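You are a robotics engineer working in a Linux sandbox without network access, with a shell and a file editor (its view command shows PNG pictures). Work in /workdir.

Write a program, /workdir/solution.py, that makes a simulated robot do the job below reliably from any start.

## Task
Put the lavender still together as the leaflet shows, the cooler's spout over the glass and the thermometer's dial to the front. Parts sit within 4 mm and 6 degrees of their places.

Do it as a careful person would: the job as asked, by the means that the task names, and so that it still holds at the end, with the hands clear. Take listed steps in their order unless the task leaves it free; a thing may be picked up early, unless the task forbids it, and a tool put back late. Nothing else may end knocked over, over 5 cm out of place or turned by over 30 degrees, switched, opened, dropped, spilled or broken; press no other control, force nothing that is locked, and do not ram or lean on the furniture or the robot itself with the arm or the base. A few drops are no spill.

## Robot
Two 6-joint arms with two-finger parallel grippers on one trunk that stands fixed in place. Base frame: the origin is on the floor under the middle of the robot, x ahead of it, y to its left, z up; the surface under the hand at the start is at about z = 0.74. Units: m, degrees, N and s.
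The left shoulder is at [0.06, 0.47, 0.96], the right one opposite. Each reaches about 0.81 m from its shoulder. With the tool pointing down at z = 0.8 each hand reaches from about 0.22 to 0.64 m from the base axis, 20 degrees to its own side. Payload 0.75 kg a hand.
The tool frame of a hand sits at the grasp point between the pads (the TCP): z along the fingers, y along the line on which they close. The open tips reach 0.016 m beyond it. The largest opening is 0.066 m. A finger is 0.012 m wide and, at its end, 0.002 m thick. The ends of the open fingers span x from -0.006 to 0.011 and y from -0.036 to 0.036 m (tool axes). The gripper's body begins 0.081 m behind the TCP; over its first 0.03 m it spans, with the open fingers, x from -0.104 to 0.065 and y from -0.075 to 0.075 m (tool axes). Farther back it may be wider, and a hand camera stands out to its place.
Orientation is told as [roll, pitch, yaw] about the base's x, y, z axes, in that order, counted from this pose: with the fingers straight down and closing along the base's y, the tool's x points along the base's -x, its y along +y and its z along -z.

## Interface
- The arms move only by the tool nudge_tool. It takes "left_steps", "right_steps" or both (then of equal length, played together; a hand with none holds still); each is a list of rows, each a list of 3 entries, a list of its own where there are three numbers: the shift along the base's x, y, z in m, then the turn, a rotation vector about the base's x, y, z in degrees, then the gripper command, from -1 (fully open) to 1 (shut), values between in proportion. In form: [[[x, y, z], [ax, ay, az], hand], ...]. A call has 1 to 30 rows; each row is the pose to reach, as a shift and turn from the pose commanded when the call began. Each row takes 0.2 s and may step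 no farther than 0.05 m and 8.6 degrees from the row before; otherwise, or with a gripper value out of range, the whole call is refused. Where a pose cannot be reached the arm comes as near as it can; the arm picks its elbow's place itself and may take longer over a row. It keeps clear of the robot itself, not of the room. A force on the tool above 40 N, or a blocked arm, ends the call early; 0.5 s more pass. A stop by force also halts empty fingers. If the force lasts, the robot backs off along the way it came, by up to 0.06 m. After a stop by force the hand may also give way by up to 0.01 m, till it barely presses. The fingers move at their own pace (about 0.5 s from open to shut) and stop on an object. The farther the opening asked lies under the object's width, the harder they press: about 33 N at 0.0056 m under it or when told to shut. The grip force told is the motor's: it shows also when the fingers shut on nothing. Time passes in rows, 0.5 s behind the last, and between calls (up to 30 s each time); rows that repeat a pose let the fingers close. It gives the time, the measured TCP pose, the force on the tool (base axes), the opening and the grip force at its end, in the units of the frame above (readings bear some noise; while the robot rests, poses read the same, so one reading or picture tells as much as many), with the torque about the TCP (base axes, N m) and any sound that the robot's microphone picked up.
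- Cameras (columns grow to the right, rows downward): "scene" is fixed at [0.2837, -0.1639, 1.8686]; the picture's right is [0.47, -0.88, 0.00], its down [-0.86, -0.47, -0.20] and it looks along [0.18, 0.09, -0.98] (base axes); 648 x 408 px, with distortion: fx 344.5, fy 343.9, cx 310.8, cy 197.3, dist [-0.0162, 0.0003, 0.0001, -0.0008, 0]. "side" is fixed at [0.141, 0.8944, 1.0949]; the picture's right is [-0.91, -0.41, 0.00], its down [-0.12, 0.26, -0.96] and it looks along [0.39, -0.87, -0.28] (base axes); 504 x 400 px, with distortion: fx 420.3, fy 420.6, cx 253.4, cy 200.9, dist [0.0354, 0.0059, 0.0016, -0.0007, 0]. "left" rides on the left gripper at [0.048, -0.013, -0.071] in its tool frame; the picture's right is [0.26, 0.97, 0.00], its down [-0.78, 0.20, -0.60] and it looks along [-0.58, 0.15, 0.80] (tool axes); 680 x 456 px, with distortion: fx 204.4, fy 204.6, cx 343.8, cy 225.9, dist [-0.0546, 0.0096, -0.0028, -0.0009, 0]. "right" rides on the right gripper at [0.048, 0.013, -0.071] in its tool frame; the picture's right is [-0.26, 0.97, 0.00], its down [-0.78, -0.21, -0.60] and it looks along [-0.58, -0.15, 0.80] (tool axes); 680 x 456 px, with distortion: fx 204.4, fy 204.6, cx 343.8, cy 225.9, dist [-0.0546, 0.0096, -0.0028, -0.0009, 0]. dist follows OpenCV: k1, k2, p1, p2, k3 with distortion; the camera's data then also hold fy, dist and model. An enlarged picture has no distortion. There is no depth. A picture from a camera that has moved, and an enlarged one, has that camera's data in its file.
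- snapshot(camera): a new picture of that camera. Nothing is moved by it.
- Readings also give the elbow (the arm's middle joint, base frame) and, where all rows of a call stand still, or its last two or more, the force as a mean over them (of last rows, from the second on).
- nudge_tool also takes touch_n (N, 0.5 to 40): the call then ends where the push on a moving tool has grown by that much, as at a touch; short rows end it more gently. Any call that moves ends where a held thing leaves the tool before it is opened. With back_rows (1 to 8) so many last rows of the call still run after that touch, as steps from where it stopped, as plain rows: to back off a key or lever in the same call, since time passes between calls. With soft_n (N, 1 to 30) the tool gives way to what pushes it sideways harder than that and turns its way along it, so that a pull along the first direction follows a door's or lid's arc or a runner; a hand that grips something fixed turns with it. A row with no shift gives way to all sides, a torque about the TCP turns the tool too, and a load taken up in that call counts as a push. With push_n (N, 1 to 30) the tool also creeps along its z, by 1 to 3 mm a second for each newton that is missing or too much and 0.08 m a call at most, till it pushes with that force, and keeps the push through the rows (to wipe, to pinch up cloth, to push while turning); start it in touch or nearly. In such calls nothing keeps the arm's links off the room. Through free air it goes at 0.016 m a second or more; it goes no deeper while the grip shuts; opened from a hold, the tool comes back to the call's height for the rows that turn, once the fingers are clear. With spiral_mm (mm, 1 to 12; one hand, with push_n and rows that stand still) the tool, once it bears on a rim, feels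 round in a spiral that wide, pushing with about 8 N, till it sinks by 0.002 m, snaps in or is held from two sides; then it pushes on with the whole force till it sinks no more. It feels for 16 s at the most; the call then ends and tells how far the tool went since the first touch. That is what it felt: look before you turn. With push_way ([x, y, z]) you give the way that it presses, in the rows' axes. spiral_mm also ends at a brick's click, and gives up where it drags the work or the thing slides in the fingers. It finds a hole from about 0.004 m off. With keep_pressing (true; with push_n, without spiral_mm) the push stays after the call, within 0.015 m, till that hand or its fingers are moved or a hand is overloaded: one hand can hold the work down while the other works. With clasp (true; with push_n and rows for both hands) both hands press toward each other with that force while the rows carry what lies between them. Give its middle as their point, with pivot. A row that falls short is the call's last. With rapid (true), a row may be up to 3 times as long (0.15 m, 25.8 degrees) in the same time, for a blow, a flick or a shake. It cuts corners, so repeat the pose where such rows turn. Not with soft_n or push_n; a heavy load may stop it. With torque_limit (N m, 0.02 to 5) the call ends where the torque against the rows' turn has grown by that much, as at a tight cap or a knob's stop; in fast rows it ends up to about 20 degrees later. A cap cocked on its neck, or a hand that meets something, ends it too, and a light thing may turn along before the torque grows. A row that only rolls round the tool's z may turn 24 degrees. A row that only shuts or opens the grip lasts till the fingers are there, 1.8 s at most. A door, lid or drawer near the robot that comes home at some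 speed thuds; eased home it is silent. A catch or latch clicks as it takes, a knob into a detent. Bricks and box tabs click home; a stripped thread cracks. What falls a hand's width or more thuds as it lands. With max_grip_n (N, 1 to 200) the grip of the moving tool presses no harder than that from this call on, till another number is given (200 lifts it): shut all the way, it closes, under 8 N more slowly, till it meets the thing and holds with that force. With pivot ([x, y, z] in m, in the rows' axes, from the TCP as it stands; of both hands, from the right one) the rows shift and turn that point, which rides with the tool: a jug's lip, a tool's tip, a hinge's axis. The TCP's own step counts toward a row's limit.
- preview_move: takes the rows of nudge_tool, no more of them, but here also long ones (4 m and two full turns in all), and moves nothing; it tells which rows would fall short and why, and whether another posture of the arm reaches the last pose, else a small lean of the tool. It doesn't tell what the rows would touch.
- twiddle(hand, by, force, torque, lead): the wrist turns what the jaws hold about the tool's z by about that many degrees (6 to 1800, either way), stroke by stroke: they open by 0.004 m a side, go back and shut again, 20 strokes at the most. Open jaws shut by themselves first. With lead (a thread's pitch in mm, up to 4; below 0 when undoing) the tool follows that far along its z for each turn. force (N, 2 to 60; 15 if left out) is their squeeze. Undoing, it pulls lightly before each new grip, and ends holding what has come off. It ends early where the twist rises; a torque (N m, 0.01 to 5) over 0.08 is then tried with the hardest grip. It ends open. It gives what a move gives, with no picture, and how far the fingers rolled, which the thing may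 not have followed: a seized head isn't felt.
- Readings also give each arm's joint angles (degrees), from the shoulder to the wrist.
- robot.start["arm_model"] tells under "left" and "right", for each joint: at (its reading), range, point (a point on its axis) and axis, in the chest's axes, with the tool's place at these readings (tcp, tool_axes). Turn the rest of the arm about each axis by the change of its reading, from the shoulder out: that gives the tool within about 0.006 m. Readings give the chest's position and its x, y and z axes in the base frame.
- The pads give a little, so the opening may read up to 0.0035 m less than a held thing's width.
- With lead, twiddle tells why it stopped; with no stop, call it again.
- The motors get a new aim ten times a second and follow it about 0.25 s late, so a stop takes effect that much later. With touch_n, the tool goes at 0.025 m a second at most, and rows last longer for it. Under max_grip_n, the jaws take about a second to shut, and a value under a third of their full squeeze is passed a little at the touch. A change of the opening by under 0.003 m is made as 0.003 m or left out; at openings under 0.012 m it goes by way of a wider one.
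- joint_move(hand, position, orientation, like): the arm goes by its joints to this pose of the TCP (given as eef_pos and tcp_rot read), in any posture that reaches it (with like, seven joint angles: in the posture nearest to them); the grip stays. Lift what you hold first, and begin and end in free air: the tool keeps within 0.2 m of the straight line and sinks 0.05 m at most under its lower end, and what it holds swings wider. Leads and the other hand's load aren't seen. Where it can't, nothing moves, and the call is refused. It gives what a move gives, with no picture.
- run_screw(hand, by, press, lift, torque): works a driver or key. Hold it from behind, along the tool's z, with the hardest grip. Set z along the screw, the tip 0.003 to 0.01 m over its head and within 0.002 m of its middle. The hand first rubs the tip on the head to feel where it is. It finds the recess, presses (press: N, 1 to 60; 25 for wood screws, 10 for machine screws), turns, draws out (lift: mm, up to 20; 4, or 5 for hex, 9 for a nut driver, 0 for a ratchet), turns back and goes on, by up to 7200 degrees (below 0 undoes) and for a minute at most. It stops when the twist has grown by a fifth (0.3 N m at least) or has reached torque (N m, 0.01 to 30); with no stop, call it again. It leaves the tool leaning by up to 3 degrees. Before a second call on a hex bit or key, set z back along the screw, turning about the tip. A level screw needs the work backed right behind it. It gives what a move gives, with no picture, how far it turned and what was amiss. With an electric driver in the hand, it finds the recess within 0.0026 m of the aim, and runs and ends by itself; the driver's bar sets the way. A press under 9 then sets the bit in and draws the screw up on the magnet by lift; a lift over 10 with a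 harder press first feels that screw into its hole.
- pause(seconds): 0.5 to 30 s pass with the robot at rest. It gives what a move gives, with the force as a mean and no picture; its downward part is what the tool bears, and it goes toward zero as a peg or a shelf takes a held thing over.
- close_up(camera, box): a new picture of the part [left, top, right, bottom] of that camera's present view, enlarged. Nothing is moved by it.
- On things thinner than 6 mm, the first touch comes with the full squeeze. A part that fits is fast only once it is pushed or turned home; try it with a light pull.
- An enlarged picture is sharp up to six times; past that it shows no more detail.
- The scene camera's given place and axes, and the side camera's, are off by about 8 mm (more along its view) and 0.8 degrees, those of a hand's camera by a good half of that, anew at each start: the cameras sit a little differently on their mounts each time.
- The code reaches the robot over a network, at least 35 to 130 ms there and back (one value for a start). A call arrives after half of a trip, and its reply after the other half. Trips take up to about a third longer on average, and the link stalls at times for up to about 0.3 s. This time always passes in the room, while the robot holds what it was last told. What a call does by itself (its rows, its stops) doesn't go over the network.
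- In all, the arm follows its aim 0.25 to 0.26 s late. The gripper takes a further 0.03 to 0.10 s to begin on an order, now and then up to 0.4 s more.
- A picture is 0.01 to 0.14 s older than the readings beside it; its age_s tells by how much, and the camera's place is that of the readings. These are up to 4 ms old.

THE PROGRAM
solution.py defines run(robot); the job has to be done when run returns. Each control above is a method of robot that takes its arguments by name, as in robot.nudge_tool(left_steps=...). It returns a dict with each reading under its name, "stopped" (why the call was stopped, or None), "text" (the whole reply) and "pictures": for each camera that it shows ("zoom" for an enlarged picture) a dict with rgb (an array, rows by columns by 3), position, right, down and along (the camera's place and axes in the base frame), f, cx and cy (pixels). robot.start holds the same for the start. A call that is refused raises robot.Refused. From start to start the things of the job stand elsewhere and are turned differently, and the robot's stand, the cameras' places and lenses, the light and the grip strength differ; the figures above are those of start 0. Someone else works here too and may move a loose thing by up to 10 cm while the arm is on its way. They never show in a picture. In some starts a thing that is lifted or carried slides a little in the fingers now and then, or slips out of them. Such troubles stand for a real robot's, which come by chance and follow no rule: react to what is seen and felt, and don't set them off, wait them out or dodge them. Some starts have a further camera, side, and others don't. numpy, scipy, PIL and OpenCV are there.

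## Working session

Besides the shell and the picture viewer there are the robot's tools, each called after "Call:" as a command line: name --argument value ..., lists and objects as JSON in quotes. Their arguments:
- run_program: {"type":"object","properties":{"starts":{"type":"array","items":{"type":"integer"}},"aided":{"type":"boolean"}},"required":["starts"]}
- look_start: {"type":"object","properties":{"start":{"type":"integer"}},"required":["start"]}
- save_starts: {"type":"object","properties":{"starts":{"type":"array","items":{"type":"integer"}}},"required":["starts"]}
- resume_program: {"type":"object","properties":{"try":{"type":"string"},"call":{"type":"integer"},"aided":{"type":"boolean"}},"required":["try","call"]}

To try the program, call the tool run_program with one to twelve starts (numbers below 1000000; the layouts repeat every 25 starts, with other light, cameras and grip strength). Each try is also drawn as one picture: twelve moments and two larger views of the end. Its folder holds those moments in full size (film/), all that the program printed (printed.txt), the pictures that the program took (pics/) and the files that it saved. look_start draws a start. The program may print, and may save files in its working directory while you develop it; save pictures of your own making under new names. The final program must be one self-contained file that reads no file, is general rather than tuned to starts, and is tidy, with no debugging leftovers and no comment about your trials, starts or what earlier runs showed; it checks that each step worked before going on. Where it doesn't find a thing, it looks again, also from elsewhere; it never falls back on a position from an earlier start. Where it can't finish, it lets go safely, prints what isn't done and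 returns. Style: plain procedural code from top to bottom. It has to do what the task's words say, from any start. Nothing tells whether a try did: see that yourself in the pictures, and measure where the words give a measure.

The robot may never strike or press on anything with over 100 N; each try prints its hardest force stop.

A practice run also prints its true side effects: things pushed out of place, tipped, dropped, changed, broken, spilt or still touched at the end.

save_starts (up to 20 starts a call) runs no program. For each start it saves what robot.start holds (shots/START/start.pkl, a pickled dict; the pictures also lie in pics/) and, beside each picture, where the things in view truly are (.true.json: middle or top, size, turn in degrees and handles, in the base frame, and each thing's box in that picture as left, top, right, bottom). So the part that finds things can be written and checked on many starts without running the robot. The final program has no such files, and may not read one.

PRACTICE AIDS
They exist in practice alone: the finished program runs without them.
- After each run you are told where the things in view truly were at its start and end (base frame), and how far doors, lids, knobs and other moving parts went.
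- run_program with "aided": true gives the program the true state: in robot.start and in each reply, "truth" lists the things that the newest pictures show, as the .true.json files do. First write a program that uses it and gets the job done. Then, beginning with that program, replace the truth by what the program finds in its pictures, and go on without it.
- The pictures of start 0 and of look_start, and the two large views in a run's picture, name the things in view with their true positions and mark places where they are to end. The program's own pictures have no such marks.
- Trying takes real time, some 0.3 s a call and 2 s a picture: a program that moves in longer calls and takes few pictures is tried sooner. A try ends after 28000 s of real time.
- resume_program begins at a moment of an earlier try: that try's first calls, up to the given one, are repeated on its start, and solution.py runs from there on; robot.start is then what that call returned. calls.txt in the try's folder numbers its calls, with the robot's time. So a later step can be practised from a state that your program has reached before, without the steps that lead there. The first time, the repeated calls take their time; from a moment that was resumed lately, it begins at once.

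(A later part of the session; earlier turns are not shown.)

Call:
run_program --starts '[106,107,108,109,110,111,112,113,114,115,116,117]' --aided false

```text
start 106: the program ran to its end; ended at 941 s after 533 calls; force stops 0; side effects: none; picture: runs/031_start106/film.png
truly, at the start (base frame, m): spirit burner middle [0.661, 0.386, 0.761], turned -87.0 degrees; stove ring middle [0.39, 0.4, 0.769], turned -97.0 degrees; still pot middle [0.418, 0.23, 0.784], turned 9.0 degrees; still column middle [0.58, 0.384, 0.765], turned -102.0 degrees; lavender sieve middle [0.486, -0.405, 0.771], turned -108.0 degrees; onion dome middle [0.636, 0.249, 0.783], turned -56.0 degrees; catch glass middle [0.594, -0.472, 0.766], turned -109.0 degrees; cooler pedestal middle [0.554, -0.305, 0.777], turned -119.0 degrees; cooler bucket middle [0.355, -0.171, 0.782], turned -54.0 degrees; cooling coil middle [0.357, -0.343, 0.792], turned -77.0 degrees; swan neck pipe middle [0.69, -0.255, 0.821], turned -102.0 degrees; dial thermometer middle [0.718, -0.127, 0.788], turned -102.0 degrees
truly, at the end (base frame, m): spirit burner middle [0.531, 0.085, 0.777], turned -107.0 degrees; stove ring middle [0.531, 0.085, 0.785], turned -91.0 degrees; still pot middle [0.531, 0.085, 0.85], turned 90.0 degrees; still column middle [0.531, 0.084, 0.911], turned -91.0 degrees; lavender sieve middle [0.531, 0.086, 0.926], turned -59.0 degrees; onion dome middle [0.532, 0.085, 0.971], turned -47.0 degrees; catch glass middle [0.468, -0.084, 0.782], turned -99.0 degrees; cooler pedestal middle [0.531, -0.084, 0.793], turned -118.0 degrees; cooler bucket middle [0.52, -0.084, 0.867], turned -90.0 degrees; cooling coil middle [0.53, -0.084, 0.887], turned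 -93.0 degrees; swan neck pipe middle [0.53, 0.0, 0.994], turned -91.0 degrees; dial thermometer middle [0.531, 0.085, 1.057], turned -90.0 degrees
The still is put together.

start 107: the program ran to its end; ended at 925 s after 555 calls; force stops 0; side effects: none; picture: runs/031_start107/film.png
truly, at the start (base frame, m): spirit burner middle [0.701, 0.386, 0.761], turned -91.0 degrees; stove ring middle [0.459, 0.426, 0.769], turned -122.0 degrees; still pot middle [0.432, 0.25, 0.784], turned 29.0 degrees; still column middle [0.599, 0.401, 0.765], turned -101.0 degrees; lavender sieve middle [0.347, -0.402, 0.771], turned -57.0 degrees; onion dome middle [0.615, 0.235, 0.783], turned -97.0 degrees; catch glass middle [0.644, -0.444, 0.766], turned -107.0 degrees; cooler pedestal middle [0.568, -0.35, 0.777], turned -116.0 degrees; cooler bucket middle [0.365, -0.211, 0.782], turned -80.0 degrees; cooling coil middle [0.449, -0.309, 0.792], turned -88.0 degrees; swan neck pipe middle [0.658, -0.267, 0.821], turned -95.0 degrees; dial thermometer middle [0.668, -0.136, 0.788], turned -95.0 degrees
truly, at the end (base frame, m): spirit burner middle [0.531, 0.085, 0.777], turned -98.0 degrees; stove ring middle [0.531, 0.085, 0.785], turned -91.0 degrees; still pot middle [0.531, 0.085, 0.85], turned 90.0 degrees; still column middle [0.531, 0.085, 0.911], turned -100.0 degrees; lavender sieve middle [0.531, 0.084, 0.926], turned -26.0 degrees; onion dome middle [0.531, 0.085, 0.971], turned -110.0 degrees; catch glass middle [0.469, -0.085, 0.782], turned -96.0 degrees; cooler pedestal middle [0.531, -0.084, 0.793], turned -106.0 degrees; cooler bucket middle [0.52, -0.084, 0.867], turned -90.0 degrees; cooling coil middle [0.531, -0.084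, 0.887], turned -89.0 degrees; swan neck pipe middle [0.531, 0.001, 0.994], turned -90.0 degrees; dial thermometer middle [0.531, 0.086, 1.057], turned -88.0 degrees
The still is put together.

start 108: the program ran to its end; ended at 955 s after 533 calls; force stops 0; side effects: none; picture: runs/031_start108/film.png
truly, at the start (base frame, m): spirit burner middle [0.662, 0.434, 0.761], turned -118.0 degrees; stove ring middle [0.428, 0.438, 0.769], turned -101.0 degrees; still pot middle [0.343, 0.26, 0.784], turned -11.0 degrees; still column middle [0.565, 0.337, 0.765], turned -123.0 degrees; lavender sieve middle [0.546, -0.478, 0.771], turned -57.0 degrees; onion dome middle [0.501, 0.232, 0.783], turned -102.0 degrees; catch glass middle [0.623, -0.391, 0.766], turned -121.0 degrees; cooler pedestal middle [0.561, -0.303, 0.777], turned -117.0 degrees; cooler bucket middle [0.419, -0.238, 0.782], turned -69.0 degrees; cooling coil middle [0.365, -0.374, 0.792], turned -116.0 degrees; swan neck pipe middle [0.745, -0.262, 0.821], turned -85.0 degrees; dial thermometer middle [0.733, -0.131, 0.788], turned -85.0 degrees
truly, at the end (base frame, m): spirit burner middle [0.531, 0.084, 0.777], turned -129.0 degrees; stove ring middle [0.53, 0.084, 0.785], turned -90.0 degrees; still pot middle [0.531, 0.084, 0.85], turned -89.0 degrees; still column middle [0.53, 0.084, 0.911], turned -114.0 degrees; lavender sieve middle [0.53, 0.085, 0.926], turned 2.0 degrees; onion dome middle [0.531, 0.085, 0.971], turned -75.0 degrees; catch glass middle [0.47, -0.085, 0.782], turned -111.0 degrees; cooler pedestal middle [0.531, -0.084, 0.793], turned -118.0 degrees; cooler bucket middle [0.521, -0.084, 0.867], turned -90.0 degrees; cooling coil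 middle [0.53, -0.084, 0.887], turned -92.0 degrees; swan neck pipe middle [0.53, 0.0, 0.994], turned -90.0 degrees; dial thermometer middle [0.53, 0.086, 1.057], turned -89.0 degrees
The still is put together.

start 109: the program ran to its end; ended at 1012 s after 552 calls; force stops 0; side effects: none; picture: runs/031_start109/film.png
truly, at the start (base frame, m): spirit burner middle [0.661, 0.39, 0.761], turned -111.0 degrees; stove ring middle [0.469, 0.44, 0.769], turned -89.0 degrees; still pot middle [0.445, 0.227, 0.784], turned 15.0 degrees; still column middle [0.565, 0.393, 0.765], turned -103.0 degrees; lavender sieve middle [0.512, -0.477, 0.771], turned -113.0 degrees; onion dome middle [0.64, 0.29, 0.783], turned -106.0 degrees; catch glass middle [0.586, -0.467, 0.766], turned -99.0 degrees; cooler pedestal middle [0.523, -0.361, 0.777], turned -63.0 degrees; cooler bucket middle [0.443, -0.244, 0.782], turned -112.0 degrees; cooling coil middle [0.366, -0.371, 0.792], turned -111.0 degrees; swan neck pipe middle [0.657, -0.221, 0.821], turned -110.0 degrees; dial thermometer middle [0.701, -0.098, 0.788], turned -110.0 degrees
truly, at the end (base frame, m): spirit burner middle [0.531, 0.084, 0.777], turned -100.0 degrees; stove ring middle [0.531, 0.085, 0.785], turned -91.0 degrees; still pot middle [0.531, 0.086, 0.85], turned 90.0 degrees; still column middle [0.531, 0.085, 0.911], turned -93.0 degrees; lavender sieve middle [0.53, 0.085, 0.926], turned -63.0 degrees; onion dome middle [0.53, 0.086, 0.971], turned -107.0 degrees; catch glass middle [0.469, -0.086, 0.782], turned -88.0 degrees; cooler pedestal middle [0.53, -0.085, 0.793], turned -63.0 degrees; cooler bucket middle [0.52, -0.085, 0.867], turned -90.0 degrees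; cooling coil middle [0.53, -0.084, 0.887], turned -94.0 degrees; swan neck pipe middle [0.531, 0.0, 0.994], turned -90.0 degrees; dial thermometer middle [0.532, 0.086, 1.057], turned -90.0 degrees
The still is put together.

start 110: the program ran to its end; ended at 885 s after 478 calls; force stops 0; side effects: none; picture: runs/031_start110/film.png
truly, at the start (base frame, m): spirit burner middle [0.678, 0.329, 0.761], turned -108.0 degrees; stove ring middle [0.396, 0.414, 0.769], turned -85.0 degrees; still pot middle [0.388, 0.243, 0.784], turned 15.0 degrees; still column middle [0.552, 0.391, 0.765], turned -75.0 degrees; lavender sieve middle [0.452, -0.377, 0.771], turned -77.0 degrees; onion dome middle [0.562, 0.28, 0.783], turned -66.0 degrees; catch glass middle [0.578, -0.425, 0.766], turned -97.0 degrees; cooler pedestal middle [0.583, -0.304, 0.777], turned -122.0 degrees; cooler bucket middle [0.412, -0.241, 0.782], turned -110.0 degrees; cooling coil middle [0.36, -0.353, 0.792], turned -64.0 degrees; swan neck pipe middle [0.683, -0.255, 0.821], turned -94.0 degrees; dial thermometer middle [0.692, -0.125, 0.788], turned -94.0 degrees; pipe rest middle [0.684, -0.238, 0.79], turned -94.0 degrees
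truly, at the end (base frame, m): spirit burner middle [0.53, 0.084, 0.777], turned -115.0 degrees; stove ring middle [0.53, 0.084, 0.785], turned -90.0 degrees; still pot middle [0.53, 0.084, 0.85], turned 90.0 degrees; still column middle [0.53, 0.084, 0.911], turned -65.0 degrees; lavender sieve middle [0.53, 0.083, 0.926], turned -37.0 degrees; onion dome middle [0.65, 0.148, 0.774], turned 64.0 degrees; catch glass middle [0.468, -0.085, 0.782], turned -86.0 degrees; cooler pedestal middle [0.531, -0.084, 0.793], turned -122.0 degrees; cooler bucket middle [0.52, -0.084, 0.867], turned -90.0 degrees; cooling coil middle [0.531, -0.084, 0.887], turned -89.0 degrees; swan neck pipe middle [0.683, -0.255, 0.821], turned -94.0 degrees; dial thermometer middle [0.692, -0.125, 0.788], turned -94.0 degrees
Mishap: could not find the dome
Mishap: there is no way to move the dome
Mishap: there is no way to move the dome
Mishap: there is no way to move the dome
Mishap: there is no way to move the dome
Mishap: there is no way to move the dome
Mishap: there is no way to move the dome
Mishap: there is no way to move the dome
Mishap: there is no way to move the dome
Mishap: there is no way to move the dome
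Mishap: there is no way to move the dome
Mishap: there is no way to move the dome
Not in place: dome, pipe, dial

start 111: the program ran to its end; ended at 990 s after 553 calls; force stops 0; side effects: none; picture: runs/031_start111/film.png
truly, at the start (base frame, m): spirit burner middle [0.664, 0.413, 0.761], turned -83.0 degrees; stove ring middle [0.457, 0.411, 0.769], turned -76.0 degrees; still pot middle [0.404, 0.263, 0.784], turned 6.0 degrees; still column middle [0.587, 0.427, 0.765], turned -98.0 degrees; lavender sieve middle [0.505, -0.47, 0.771], turned -93.0 degrees; onion dome middle [0.592, 0.224, 0.783], turned -97.0 degrees; catch glass middle [0.575, -0.471, 0.766], turned -62.0 degrees; cooler pedestal middle [0.562, -0.366, 0.777], turned -111.0 degrees; cooler bucket middle [0.393, -0.247, 0.782], turned -59.0 degrees; cooling coil middle [0.52, -0.284, 0.792], turned -84.0 degrees; swan neck pipe middle [0.732, -0.312, 0.821], turned -64.0 degrees; dial thermometer middle [0.674, -0.195, 0.788], turned -64.0 degrees
truly, at the end (base frame, m): spirit burner middle [0.53, 0.084, 0.777], turned -93.0 degrees; stove ring middle [0.531, 0.085, 0.785], turned -91.0 degrees; still pot middle [0.531, 0.085, 0.85], turned 90.0 degrees; still column middle [0.532, 0.085, 0.911], turned -97.0 degrees; lavender sieve middle [0.531, 0.085, 0.926], turned -42.0 degrees; onion dome middle [0.531, 0.085, 0.971], turned -87.0 degrees; catch glass middle [0.469, -0.084, 0.782], turned -51.0 degrees; cooler pedestal middle [0.53, -0.085, 0.793], turned -110.0 degrees; cooler bucket middle [0.52, -0.084, 0.867], turned -90.0 degrees; cooling coil middle [0.53, -0.084, 0.887], turned -91.0 degrees; swan neck pipe middle [0.53, 0.0, 0.994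], turned -90.0 degrees; dial thermometer middle [0.53, 0.086, 1.057], turned -90.0 degrees
The still is put together.

start 112: the program ran to its end; ended at 998 s after 555 calls; force stops 0; side effects: none; picture: runs/031_start112/film.png
truly, at the start (base frame, m): spirit burner middle [0.652, 0.339, 0.761], turned -103.0 degrees; stove ring middle [0.337, 0.319, 0.769], turned -89.0 degrees; still pot middle [0.497, 0.277, 0.784], turned 1.0 degrees; still column middle [0.51, 0.425, 0.765], turned -84.0 degrees; lavender sieve middle [0.357, -0.469, 0.771], turned -97.0 degrees; onion dome middle [0.715, 0.164, 0.783], turned -104.0 degrees; catch glass middle [0.609, -0.482, 0.766], turned -70.0 degrees; cooler pedestal middle [0.564, -0.346, 0.777], turned -124.0 degrees; cooler bucket middle [0.434, -0.272, 0.782], turned -91.0 degrees; cooling coil middle [0.549, -0.249, 0.792], turned -83.0 degrees; swan neck pipe middle [0.648, -0.288, 0.821], turned -89.0 degrees; dial thermometer middle [0.646, -0.158, 0.788], turned -89.0 degrees; pipe rest middle [0.648, -0.271, 0.79], turned -89.0 degrees
truly, at the end (base frame, m): spirit burner middle [0.531, 0.085, 0.777], turned -112.0 degrees; stove ring middle [0.531, 0.084, 0.785], turned -150.0 degrees; still pot middle [0.531, 0.083, 0.85], turned -90.0 degrees; still column middle [0.531, 0.083, 0.911], turned -73.0 degrees; lavender sieve middle [0.531, 0.085, 0.926], turned -67.0 degrees; onion dome middle [0.531, 0.084, 0.971], turned -103.0 degrees; catch glass middle [0.469, -0.084, 0.782], turned -60.0 degrees; cooler pedestal middle [0.531, -0.085, 0.793], turned -124.0 degrees; cooler bucket middle [0.52, -0.085, 0.867], turned -90.0 degrees; cooling coil middle [0.532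, -0.084, 0.888], turned -91.0 degrees; swan neck pipe middle [0.532, 0.0, 0.994], turned -90.0 degrees; dial thermometer middle [0.531, 0.085, 1.057], turned -90.0 degrees
The still is put together.

start 113: the program ran to its end; ended at 1035 s after 595 calls; force stops 0; side effects: none; picture: runs/031_start113/film.png
truly, at the start (base frame, m): spirit burner middle [0.696, 0.414, 0.761], turned -86.0 degrees; stove ring middle [0.343, 0.415, 0.769], turned -123.0 degrees; still pot middle [0.448, 0.246, 0.784], turned -7.0 degrees; still column middle [0.591, 0.432, 0.765], turned -119.0 degrees; lavender sieve middle [0.579, -0.407, 0.771], turned -123.0 degrees; onion dome middle [0.633, 0.22, 0.783], turned -115.0 degrees; catch glass middle [0.589, -0.484, 0.766], turned -90.0 degrees; cooler pedestal middle [0.56, -0.26, 0.777], turned -110.0 degrees; cooler bucket middle [0.381, -0.256, 0.782], turned -71.0 degrees; cooling coil middle [0.432, -0.371, 0.792], turned -82.0 degrees; swan neck pipe middle [0.712, -0.249, 0.821], turned -75.0 degrees; dial thermometer middle [0.679, -0.122, 0.788], turned -75.0 degrees
truly, at the end (base frame, m): spirit burner middle [0.531, 0.084, 0.777], turned -136.0 degrees; stove ring middle [0.53, 0.085, 0.785], turned -89.0 degrees; still pot middle [0.531, 0.084, 0.85], turned -90.0 degrees; still column middle [0.532, 0.083, 0.911], turned -120.0 degrees; lavender sieve middle [0.532, 0.083, 0.926], turned -74.0 degrees; onion dome middle [0.532, 0.084, 0.971], turned -116.0 degrees; catch glass middle [0.469, -0.084, 0.782], turned -80.0 degrees; cooler pedestal middle [0.531, -0.084, 0.793], turned -100.0 degrees; cooler bucket middle [0.521, -0.084, 0.867], turned -90.0 degrees; cooling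 coil middle [0.531, -0.084, 0.888], turned -95.0 degrees; swan neck pipe middle [0.532, 0.0, 0.995], turned -90.0 degrees; dial thermometer middle [0.531, 0.085, 1.057], turned -91.0 degrees
Mishap: the pot slipped out of the fingers
The still is put together.

start 114: the program ran to its end; ended at 1036 s after 564 calls; force stops 0; side effects: none; picture: runs/031_start114/film.png
truly, at the start (base frame, m): spirit burner middle [0.617, 0.305, 0.761], turned -88.0 degrees; stove ring middle [0.404, 0.436, 0.769], turned -111.0 degrees; still pot middle [0.433, 0.261, 0.784], turned -20.0 degrees; still column middle [0.654, 0.385, 0.765], turned -102.0 degrees; lavender sieve middle [0.5, -0.425, 0.771], turned -89.0 degrees; onion dome middle [0.671, 0.185, 0.783], turned -89.0 degrees; catch glass middle [0.571, -0.43, 0.766], turned -111.0 degrees; cooler pedestal middle [0.493, -0.353, 0.777], turned -91.0 degrees; cooler bucket middle [0.459, -0.249, 0.782], turned -102.0 degrees; cooling coil middle [0.38, -0.394, 0.792], turned -73.0 degrees; swan neck pipe middle [0.665, -0.372, 0.821], turned -81.0 degrees; dial thermometer middle [0.643, -0.243, 0.788], turned -81.0 degrees; pipe rest middle [0.662, -0.355, 0.79], turned -81.0 degrees
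truly, at the end (base frame, m): spirit burner middle [0.531, 0.084, 0.777], turned -88.0 degrees; stove ring middle [0.531, 0.085, 0.785], turned -90.0 degrees; still pot middle [0.532, 0.085, 0.85], turned -90.0 degrees; still column middle [0.532, 0.085, 0.911], turned -112.0 degrees; lavender sieve middle [0.532, 0.085, 0.926], turned -19.0 degrees; onion dome middle [0.532, 0.085, 0.971], turned -99.0 degrees; catch glass middle [0.468, -0.084, 0.782], turned -103.0 degrees; cooler pedestal middle [0.53, -0.085, 0.793], turned -101.0 degrees; cooler bucket middle [0.52, -0.084, 0.867], turned -90.0 degrees; cooling coil middle [0.532, -0.084, 0.887], turned -88.0 degrees; swan neck pipe middle [0.532, 0.001, 0.994], turned -90.0 degrees; dial thermometer middle [0.533, 0.086, 1.057], turned -90.0 degrees
The still is put together.

start 115: the program ran to its end; ended at 921 s after 521 calls; force stops 0; side effects: none; picture: runs/031_start115/film.png
truly, at the start (base frame, m): spirit burner middle [0.689, 0.309, 0.761], turned -72.0 degrees; stove ring middle [0.338, 0.422, 0.769], turned -59.0 degrees; still pot middle [0.369, 0.229, 0.784], turned 38.0 degrees; still column middle [0.511, 0.377, 0.765], turned -115.0 degrees; lavender sieve middle [0.451, -0.482, 0.771], turned -109.0 degrees; onion dome middle [0.544, 0.26, 0.783], turned -111.0 degrees; catch glass middle [0.63, -0.471, 0.766], turned -69.0 degrees; cooler pedestal middle [0.626, -0.365, 0.777], turned -73.0 degrees; cooler bucket middle [0.596, -0.242, 0.782], turned -61.0 degrees; cooling coil middle [0.4, -0.299, 0.792], turned -66.0 degrees; swan neck pipe middle [0.716, -0.272, 0.821], turned -89.0 degrees; dial thermometer middle [0.714, -0.141, 0.788], turned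 -89.0 degrees
truly, at the end (base frame, m): spirit burner middle [0.53, 0.085, 0.777], turned -82.0 degrees; stove ring middle [0.53, 0.085, 0.785], turned -30.0 degrees; still pot middle [0.531, 0.086, 0.85], turned 90.0 degrees; still column middle [0.531, 0.085, 0.911], turned -106.0 degrees; lavender sieve middle [0.532, 0.084, 0.926], turned -64.0 degrees; onion dome middle [0.53, 0.085, 0.971], turned -84.0 degrees; catch glass middle [0.469, -0.084, 0.782], turned -55.0 degrees; cooler pedestal middle [0.53, -0.085, 0.793], turned -60.0 degrees; cooler bucket middle [0.519, -0.085, 0.867], turned -89.0 degrees; cooling coil middle [0.53, -0.085, 0.887], turned -90.0 degrees; swan neck pipe middle [0.53, 0.0, 0.994], turned -90.0 degrees; dial thermometer middle [0.53, 0.084, 1.057], turned -90.0 degrees
The still is put together.

start 116: the program ran to its end; ended at 915 s after 517 calls; force stops 0; side effects: none; picture: runs/031_start116/film.png
truly, at the start (base frame, m): spirit burner middle [0.678, 0.304, 0.761], turned -70.0 degrees; stove ring middle [0.395, 0.444, 0.769], turned -73.0 degrees; still pot middle [0.341, 0.163, 0.784], turned -30.0 degrees; still column middle [0.508, 0.409, 0.765], turned -71.0 degrees; lavender sieve middle [0.545, -0.337, 0.771], turned -112.0 degrees; onion dome middle [0.546, 0.244, 0.783], turned -55.0 degrees; catch glass middle [0.554, -0.452, 0.766], turned -103.0 degrees; cooler pedestal middle [0.547, -0.232, 0.777], turned -53.0 degrees; cooler bucket middle [0.38, -0.22, 0.782], turned -123.0 degrees; cooling coil middle [0.434, -0.362, 0.792], turned -113.0 degrees; swan neck pipe middle [0.685, -0.349, 0.821], turned -94.0 degrees; dial thermometer middle [0.695, -0.218, 0.788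], turned -94.0 degrees
truly, at the end (base frame, m): spirit burner middle [0.53, 0.084, 0.777], turned -79.0 degrees; stove ring middle [0.531, 0.084, 0.785], turned -29.0 degrees; still pot middle [0.531, 0.085, 0.85], turned -90.0 degrees; still column middle [0.531, 0.084, 0.911], turned -51.0 degrees; lavender sieve middle [0.531, 0.085, 0.926], turned -53.0 degrees; onion dome middle [0.531, 0.085, 0.971], turned -36.0 degrees; catch glass middle [0.468, -0.084, 0.782], turned -94.0 degrees; cooler pedestal middle [0.531, -0.085, 0.793], turned -45.0 degrees; cooler bucket middle [0.52, -0.084, 0.867], turned -89.0 degrees; cooling coil middle [0.531, -0.083, 0.887], turned -89.0 degrees; swan neck pipe middle [0.532, 0.001, 0.994], turned -90.0 degrees; dial thermometer middle [0.531, 0.086, 1.057], turned -91.0 degrees
The still is put together.

start 117: the program ran to its end; ended at 962 s after 543 calls; force stops 0; side effects: none; picture: runs/031_start117/film.png
truly, at the start (base frame, m): spirit burner middle [0.656, 0.361, 0.761], turned -77.0 degrees; stove ring middle [0.336, 0.39, 0.769], turned -92.0 degrees; still pot middle [0.435, 0.26, 0.784], turned -2.0 degrees; still column middle [0.481, 0.389, 0.765], turned -60.0 degrees; lavender sieve middle [0.521, -0.446, 0.771], turned -95.0 degrees; onion dome middle [0.629, 0.26, 0.783], turned -89.0 degrees; catch glass middle [0.595, -0.45, 0.766], turned -52.0 degrees; cooler pedestal middle [0.55, -0.353, 0.777], turned -67.0 degrees; cooler bucket middle [0.5, -0.227, 0.782], turned -95.0 degrees; cooling coil middle [0.352, -0.365, 0.792], turned -59.0 degrees; swan neck pipe middle [0.673, -0.244, 0.821], turned -83.0 degrees; dial thermometer middle [0.657, -0.114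, 0.788], turned -83.0 degrees
truly, at the end (base frame, m): spirit burner middle [0.531, 0.084, 0.777], turned -87.0 degrees; stove ring middle [0.53, 0.084, 0.785], turned -30.0 degrees; still pot middle [0.531, 0.084, 0.85], turned -90.0 degrees; still column middle [0.531, 0.084, 0.911], turned -41.0 degrees; lavender sieve middle [0.531, 0.084, 0.926], turned -46.0 degrees; onion dome middle [0.531, 0.085, 0.971], turned -79.0 degrees; catch glass middle [0.469, -0.085, 0.782], turned -44.0 degrees; cooler pedestal middle [0.531, -0.085, 0.793], turned -68.0 degrees; cooler bucket middle [0.52, -0.085, 0.867], turned -90.0 degrees; cooling coil middle [0.53, -0.085, 0.887], turned -92.0 degrees; swan neck pipe middle [0.53, 0.0, 0.994], turned -90.0 degrees; dial thermometer middle [0.53, 0.085, 1.057], turned -90.0 degrees
The still is put together.
```

View /workdir/runs/031_start110/film.png

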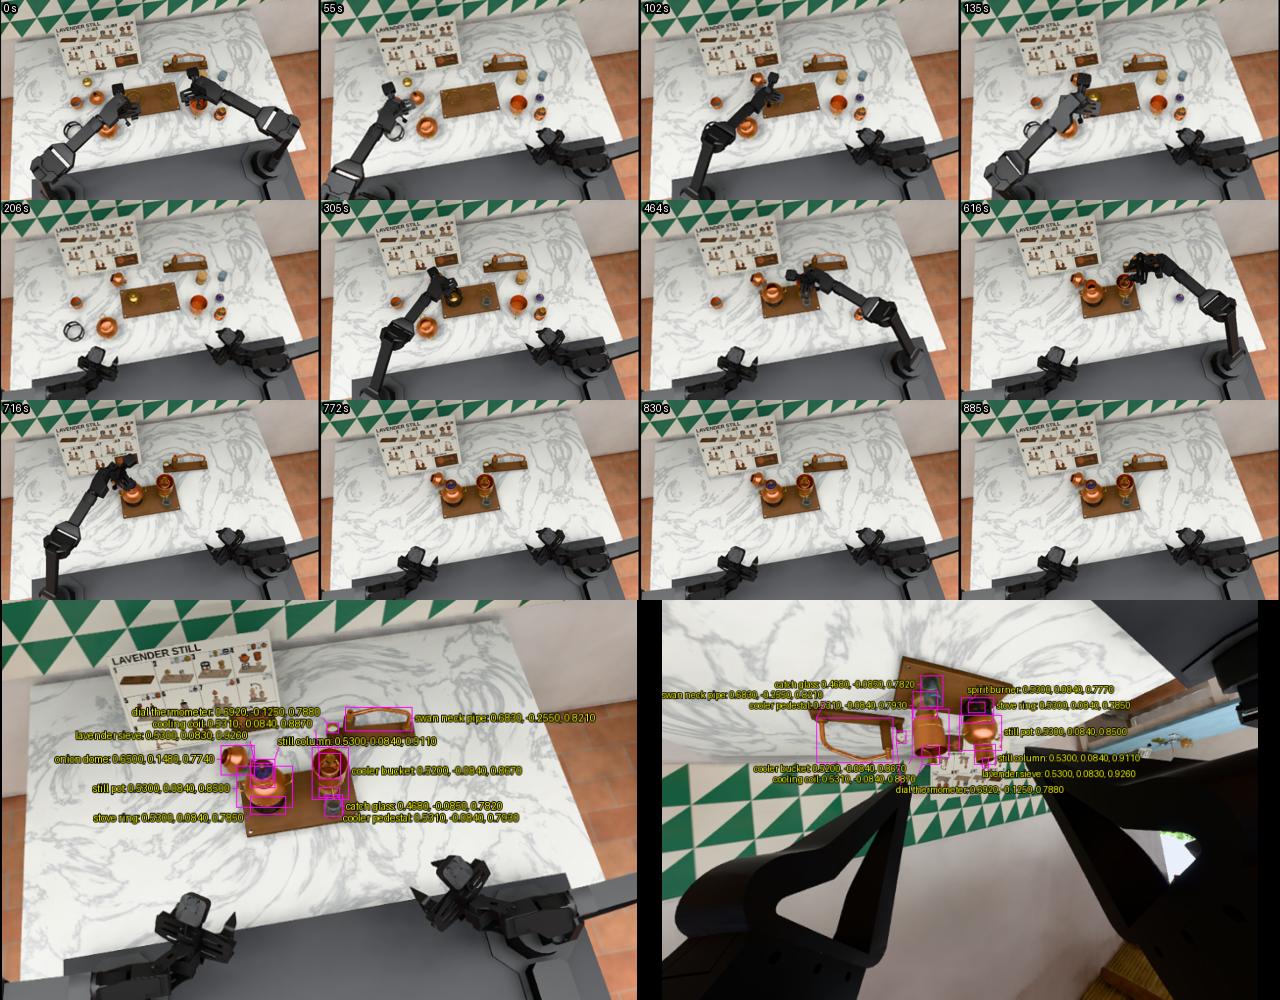

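```bash
cd /workdir && ls runs/031_start110/pics | wc -l; ls runs/031_start110/pics | grep png | tail -130 | tr '\n' ' '; echo; cut -c1-150 runs/031_start110/calls.txt | sed -n 320,440p
```

```text
578
296_zoom.png 299_zoom.png 300_zoom.png 301_zoom.png 302_scene.png 303_zoom.png 304_zoom.png 305_zoom.png 307_right.png 309_right.png 312_right.png 318_right.png 320_right.png 321_zoom.png 325_right.png 326_zoom.png 331_right.png 332_zoom.png 336_right.png 337_zoom.png 340_right.png 341_zoom.png 344_zoom.png 345_zoom.png 346_zoom.png 347_scene.png 349_left.png 351_left.png 354_left.png 357_left.png 360_left.png 361_zoom.png 363_left.png 364_zoom.png 368_left.png 369_zoom.png 371_left.png 372_zoom.png 375_left.png 376_zoom.png 378_zoom.png 379_zoom.png 380_zoom.png 381_scene.png 382_zoom.png 383_zoom.png 384_zoom.png 387_right.png 389_right.png 393_right.png 397_right.png 399_right.png 400_zoom.png 402_right.png 403_zoom.png 407_right.png 408_zoom.png 410_right.png 411_zoom.png 414_right.png 415_zoom.png 416_scene.png 418_right.png 420_right.png 424_right.png 427_right.png 429_right.png 431_right.png 434_right.png 436_right.png 439_right.png 440_scene.png 444_left.png 446_left.png 449_left.png 452_left.png 454_left.png 455_zoom.png 456_left.png 457_zoom.png 460_left.png 461_zoom.png 465_left.png 466_zoom.png 469_left.png 470_zoom.png 471_scene.png 476_zoom.png 477_zoom.png 478_zoom.png 479_scene.png 480_zoom.png 481_zoom.png 482_zoom.png 483_scene.png 484_zoom.png 485_zoom.png 486_zoom.png 487_scene.png 488_zoom.png 489_zoom.png 490_zoom.png 491_scene.png 492_zoom.png 493_zoom.png 494_zoom.png 495_scene.png 496_zoom.png 497_zoom.png 498_zoom.png 499_scene.png 500_zoom.png 501_zoom.png 502_zoom.png 503_scene.png 504_zoom.png 505_zoom.png 506_zoom.png 507_scene.png 508_zoom.png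 509_zoom.png 510_zoom.png 511_scene.png 512_zoom.png 513_zoom.png 514_zoom.png 515_scene.png 516_zoom.png 517_zoom.png 518_zoom.png 
320 513.9 s nudge_tool
321 514.0 s snapshot
322 520.9 s nudge_tool
323 521.0 s snapshot
324 521.2 s close_up
325 523.7 s nudge_tool
326 523.8 s snapshot
327 524.0 s close_up
328 526.7 s nudge_tool
329 527.9 s nudge_tool
330 529.1 s nudge_tool
331 529.2 s snapshot
332 529.5 s close_up
333 532.7 s nudge_tool
334 532.8 s snapshot
335 533.0 s close_up
336 535.5 s nudge_tool
337 538.9 s nudge_tool
338 539.0 s snapshot
339 539.2 s close_up
340 544.8 s nudge_tool
341 544.9 s close_up
342 545.1 s close_up
343 545.3 s close_up
344 555.0 s snapshot
345 555.2 s close_up
346 555.4 s close_up
347 555.6 s close_up
348 570.4 s nudge_tool
349 574.5 s nudge_tool
350 574.6 s snapshot
351 577.4 s nudge_tool
352 577.5 s snapshot
353 580.4 s nudge_tool
354 581.6 s nudge_tool
355 582.8 s nudge_tool
356 582.9 s snapshot
357 585.0 s nudge_tool
358 587.8 s nudge_tool
359 587.9 s snapshot
360 594.8 s nudge_tool
361 594.9 s snapshot
362 595.1 s close_up
363 597.6 s nudge_tool
364 597.7 s snapshot
365 598.0 s close_up
366 603.2 s nudge_tool
367 604.4 s nudge_tool
368 605.6 s nudge_tool
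369 605.7 s snapshot
370 605.9 s close_up
371 608.7 s nudge_tool
372 608.8 s snapshot
373 609.0 s close_up
374 611.4 s nudge_tool
375 614.8 s nudge_tool
376 614.9 s snapshot
377 615.1 s close_up
378 615.7 s snapshot
379 623.3 s nudge_tool
380 623.4 s snapshot
381 626.0 s nudge_tool
382 626.1 s snapshot
383 629.1 s nudge_tool
384 630.4 s nudge_tool
385 631.5 s nudge_tool
386 631.6 s snapshot
387 633.8 s nudge_tool
388 636.6 s nudge_tool
389 636.6 s snapshot
390 643.0 s nudge_tool
391 643.1 s snapshot
392 645.4 s nudge_tool
393 645.4 s snapshot
394 648.5 s nudge_tool
395 648.5 s snapshot
396 651.2 s nudge_tool
397 651.2 s snapshot
398 653.4 s nudge_tool
399 656.8 s nudge_tool
400 656.9 s snapshot
401 657.2 s snapshot
402 664.2 s nudge_tool
403 666.0 s nudge_tool
404 670.8 s nudge_tool
405 670.9 s snapshot
406 673.8 s nudge_tool
407 673.9 s snapshot
408 676.9 s nudge_tool
409 678.1 s nudge_tool
410 678.1 s snapshot
411 680.5 s nudge_tool
412 683.4 s nudge_tool
413 683.4 s snapshot
414 689.9 s nudge_tool
415 690.0 s snapshot
416 690.3 s close_up
417 691.2 s snapshot
418 691.5 s close_up
419 694.5 s nudge_tool
420 694.6 s snapshot
421 695.0 s close_up
422 698.7 s nudge_tool
423 701.5 s nudge_tool
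424 704.3 s nudge_tool
425 704.3 s snapshot
426 704.7 s close_up
427 711.8 s nudge_tool
428 715.2 s nudge_tool
429 715.3 s snapshot
430 715.5 s close_up
431 716.1 s snapshot
432 731.2 s nudge_tool
433 734.6 s nudge_tool
434 739.6 s nudge_tool
435 741.4 s nudge_tool
436 741.5 s close_up
437 741.7 s close_up
438 742.0 s close_up
439 742.6 s snapshot
440 756.1 s close_up
```

```bash
cd /workdir && ls runs/031_start110/pics | grep png | head -75 | tr '\n' ' '; echo; cut -c1-150 runs/031_start110/calls.txt | sed -n 1,95p | tr '\n' ';'; ls runs/031_start110/film
```

```text
000_left.png 000_right.png 000_scene.png 000_side.png 003_scene.png 004_zoom.png 005_zoom.png 006_zoom.png 008_zoom.png 009_zoom.png 010_zoom.png 011_zoom.png 012_zoom.png 013_zoom.png 014_zoom.png 015_zoom.png 016_zoom.png 018_zoom.png 019_zoom.png 020_zoom.png 021_zoom.png 022_zoom.png 023_zoom.png 024_zoom.png 025_zoom.png 027_zoom.png 028_zoom.png 030_right.png 033_right.png 036_right.png 038_right.png 042_left.png 045_left.png 048_left.png 050_left.png 053_scene.png 057_left.png 060_left.png 067_left.png 071_left.png 074_left.png 075_zoom.png 076_left.png 077_zoom.png 083_left.png 084_zoom.png 089_left.png 090_zoom.png 093_left.png 094_zoom.png 096_scene.png 098_scene.png 099_zoom.png 100_zoom.png 101_zoom.png 102_zoom.png 103_zoom.png 104_zoom.png 105_zoom.png 106_zoom.png 107_zoom.png 108_zoom.png 109_zoom.png 110_zoom.png 111_zoom.png 112_zoom.png 113_zoom.png 114_zoom.png 115_zoom.png 116_zoom.png 119_left.png 120_zoom.png 121_zoom.png 123_left.png 124_zoom.png 
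1 1.9 s joint_move;2 3.7 s joint_move;3 3.7 s snapshot;4 8.6 s close_up;5 8.7 s close_up;6 13.1 s close_up;7 13.4 s close_up;8 13.9 s close_up;9 14.4 s close_up;10 15.2 s close_up;11 16.1 s close_up;12 17.2 s close_up;13 17.4 s close_up;14 17.8 s close_up;15 18.2 s close_up;16 18.7 s close_up;17 18.9 s close_up;18 19.3 s close_up;19 20.7 s close_up;20 22.4 s close_up;21 22.6 s close_up;22 23.0 s close_up;23 23.2 s close_up;24 23.4 s close_up;25 23.8 s close_up;26 27.7 s nudge_tool;27 27.8 s snapshot;28 32.2 s nudge_tool;29 32.3 s snapshot;30 37.6 s nudge_tool;31 37.6 s snapshot;32 41.8 s nudge_tool;33 41.8 s snapshot;34 46.4 s nudge_tool;35 50.2 s nudge_tool;36 50.2 s snapshot;37 54.6 s nudge_tool;38 54.7 s snapshot;39 59.8 s nudge_tool;40 59.9 s snapshot;41 64.2 s nudge_tool;42 64.3 s snapshot;43 68.8 s nudge_tool;44 68.9 s snapshot;45 77.2 s nudge_tool;46 80.7 s nudge_tool;47 80.8 s snapshot;48 83.5 s nudge_tool;49 83.5 s snapshot;50 86.4 s nudge_tool;51 87.6 s nudge_tool;52 88.8 s nudge_tool;53 90.0 s nudge_tool;54 91.1 s nudge_tool;55 91.2 s snapshot;56 93.3 s nudge_tool;57 96.1 s nudge_tool;58 96.2 s snapshot;59 101.8 s nudge_tool;60 101.8 s snapshot;61 102.0 s close_up;62 102.7 s snapshot;63 102.9 s close_up;64 105.5 s nudge_tool;65 106.7 s nudge_tool;66 107.9 s nudge_tool;67 109.1 s nudge_tool;68 109.2 s snapshot;69 109.3 s close_up;70 110.9 s nudge_tool;71 112.1 s nudge_tool;72 114.7 s nudge_tool;73 114.8 s snapshot;74 115.0 s close_up;75 117.2 s nudge_tool;76 120.7 s nudge_tool;77 120.7 s snapshot;78 120.9 s close_up;79 121.4 s snapshot;80 127.1 s nudge_tool;81 127.2 s snapshot;82 127.6 s close_up;83 127.8 s close_up;84 128.0 s close_up;85 128.1 s close_up;86 128.4 s close_up;87 128.6 s close_up;88 128.8 s close_up;89 129.2 s close_up;90 129.4 s close_up;91 129.6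 s close_up;92 129.8 s close_up;93 130.1 s close_up;94 130.2 s close_up;95 130.4 s close_up;00_0s.png
01_55s.png
02_102s.png
03_135s.png
04_206s.png
05_305s.png
06_464s.png
07_616s.png
08_716s.png
09_772s.png
10_830s.png
11_885s.png
```

```bash
cd /workdir && python3 -c "
from PIL import Image, ImageDraw
d='runs/031_start110/pics/'
names=['050_left','053_scene','057_left','060_left','067_left','071_left','074_left','076_left','096_scene']
W,H=560,376
im=Image.new('RGB',(W*3,H*3))
for k,n in enumerate(names):
    p=Image.open(d+n+'.png').convert('RGB').resize((W,H)); ImageDraw.Draw(p).text((4,4),n,fill=(255,255,0)); im.paste(p,(k%3*W,k//3*H))
im.save('/tmp/m110.png')"
```

```text
(no output)
```

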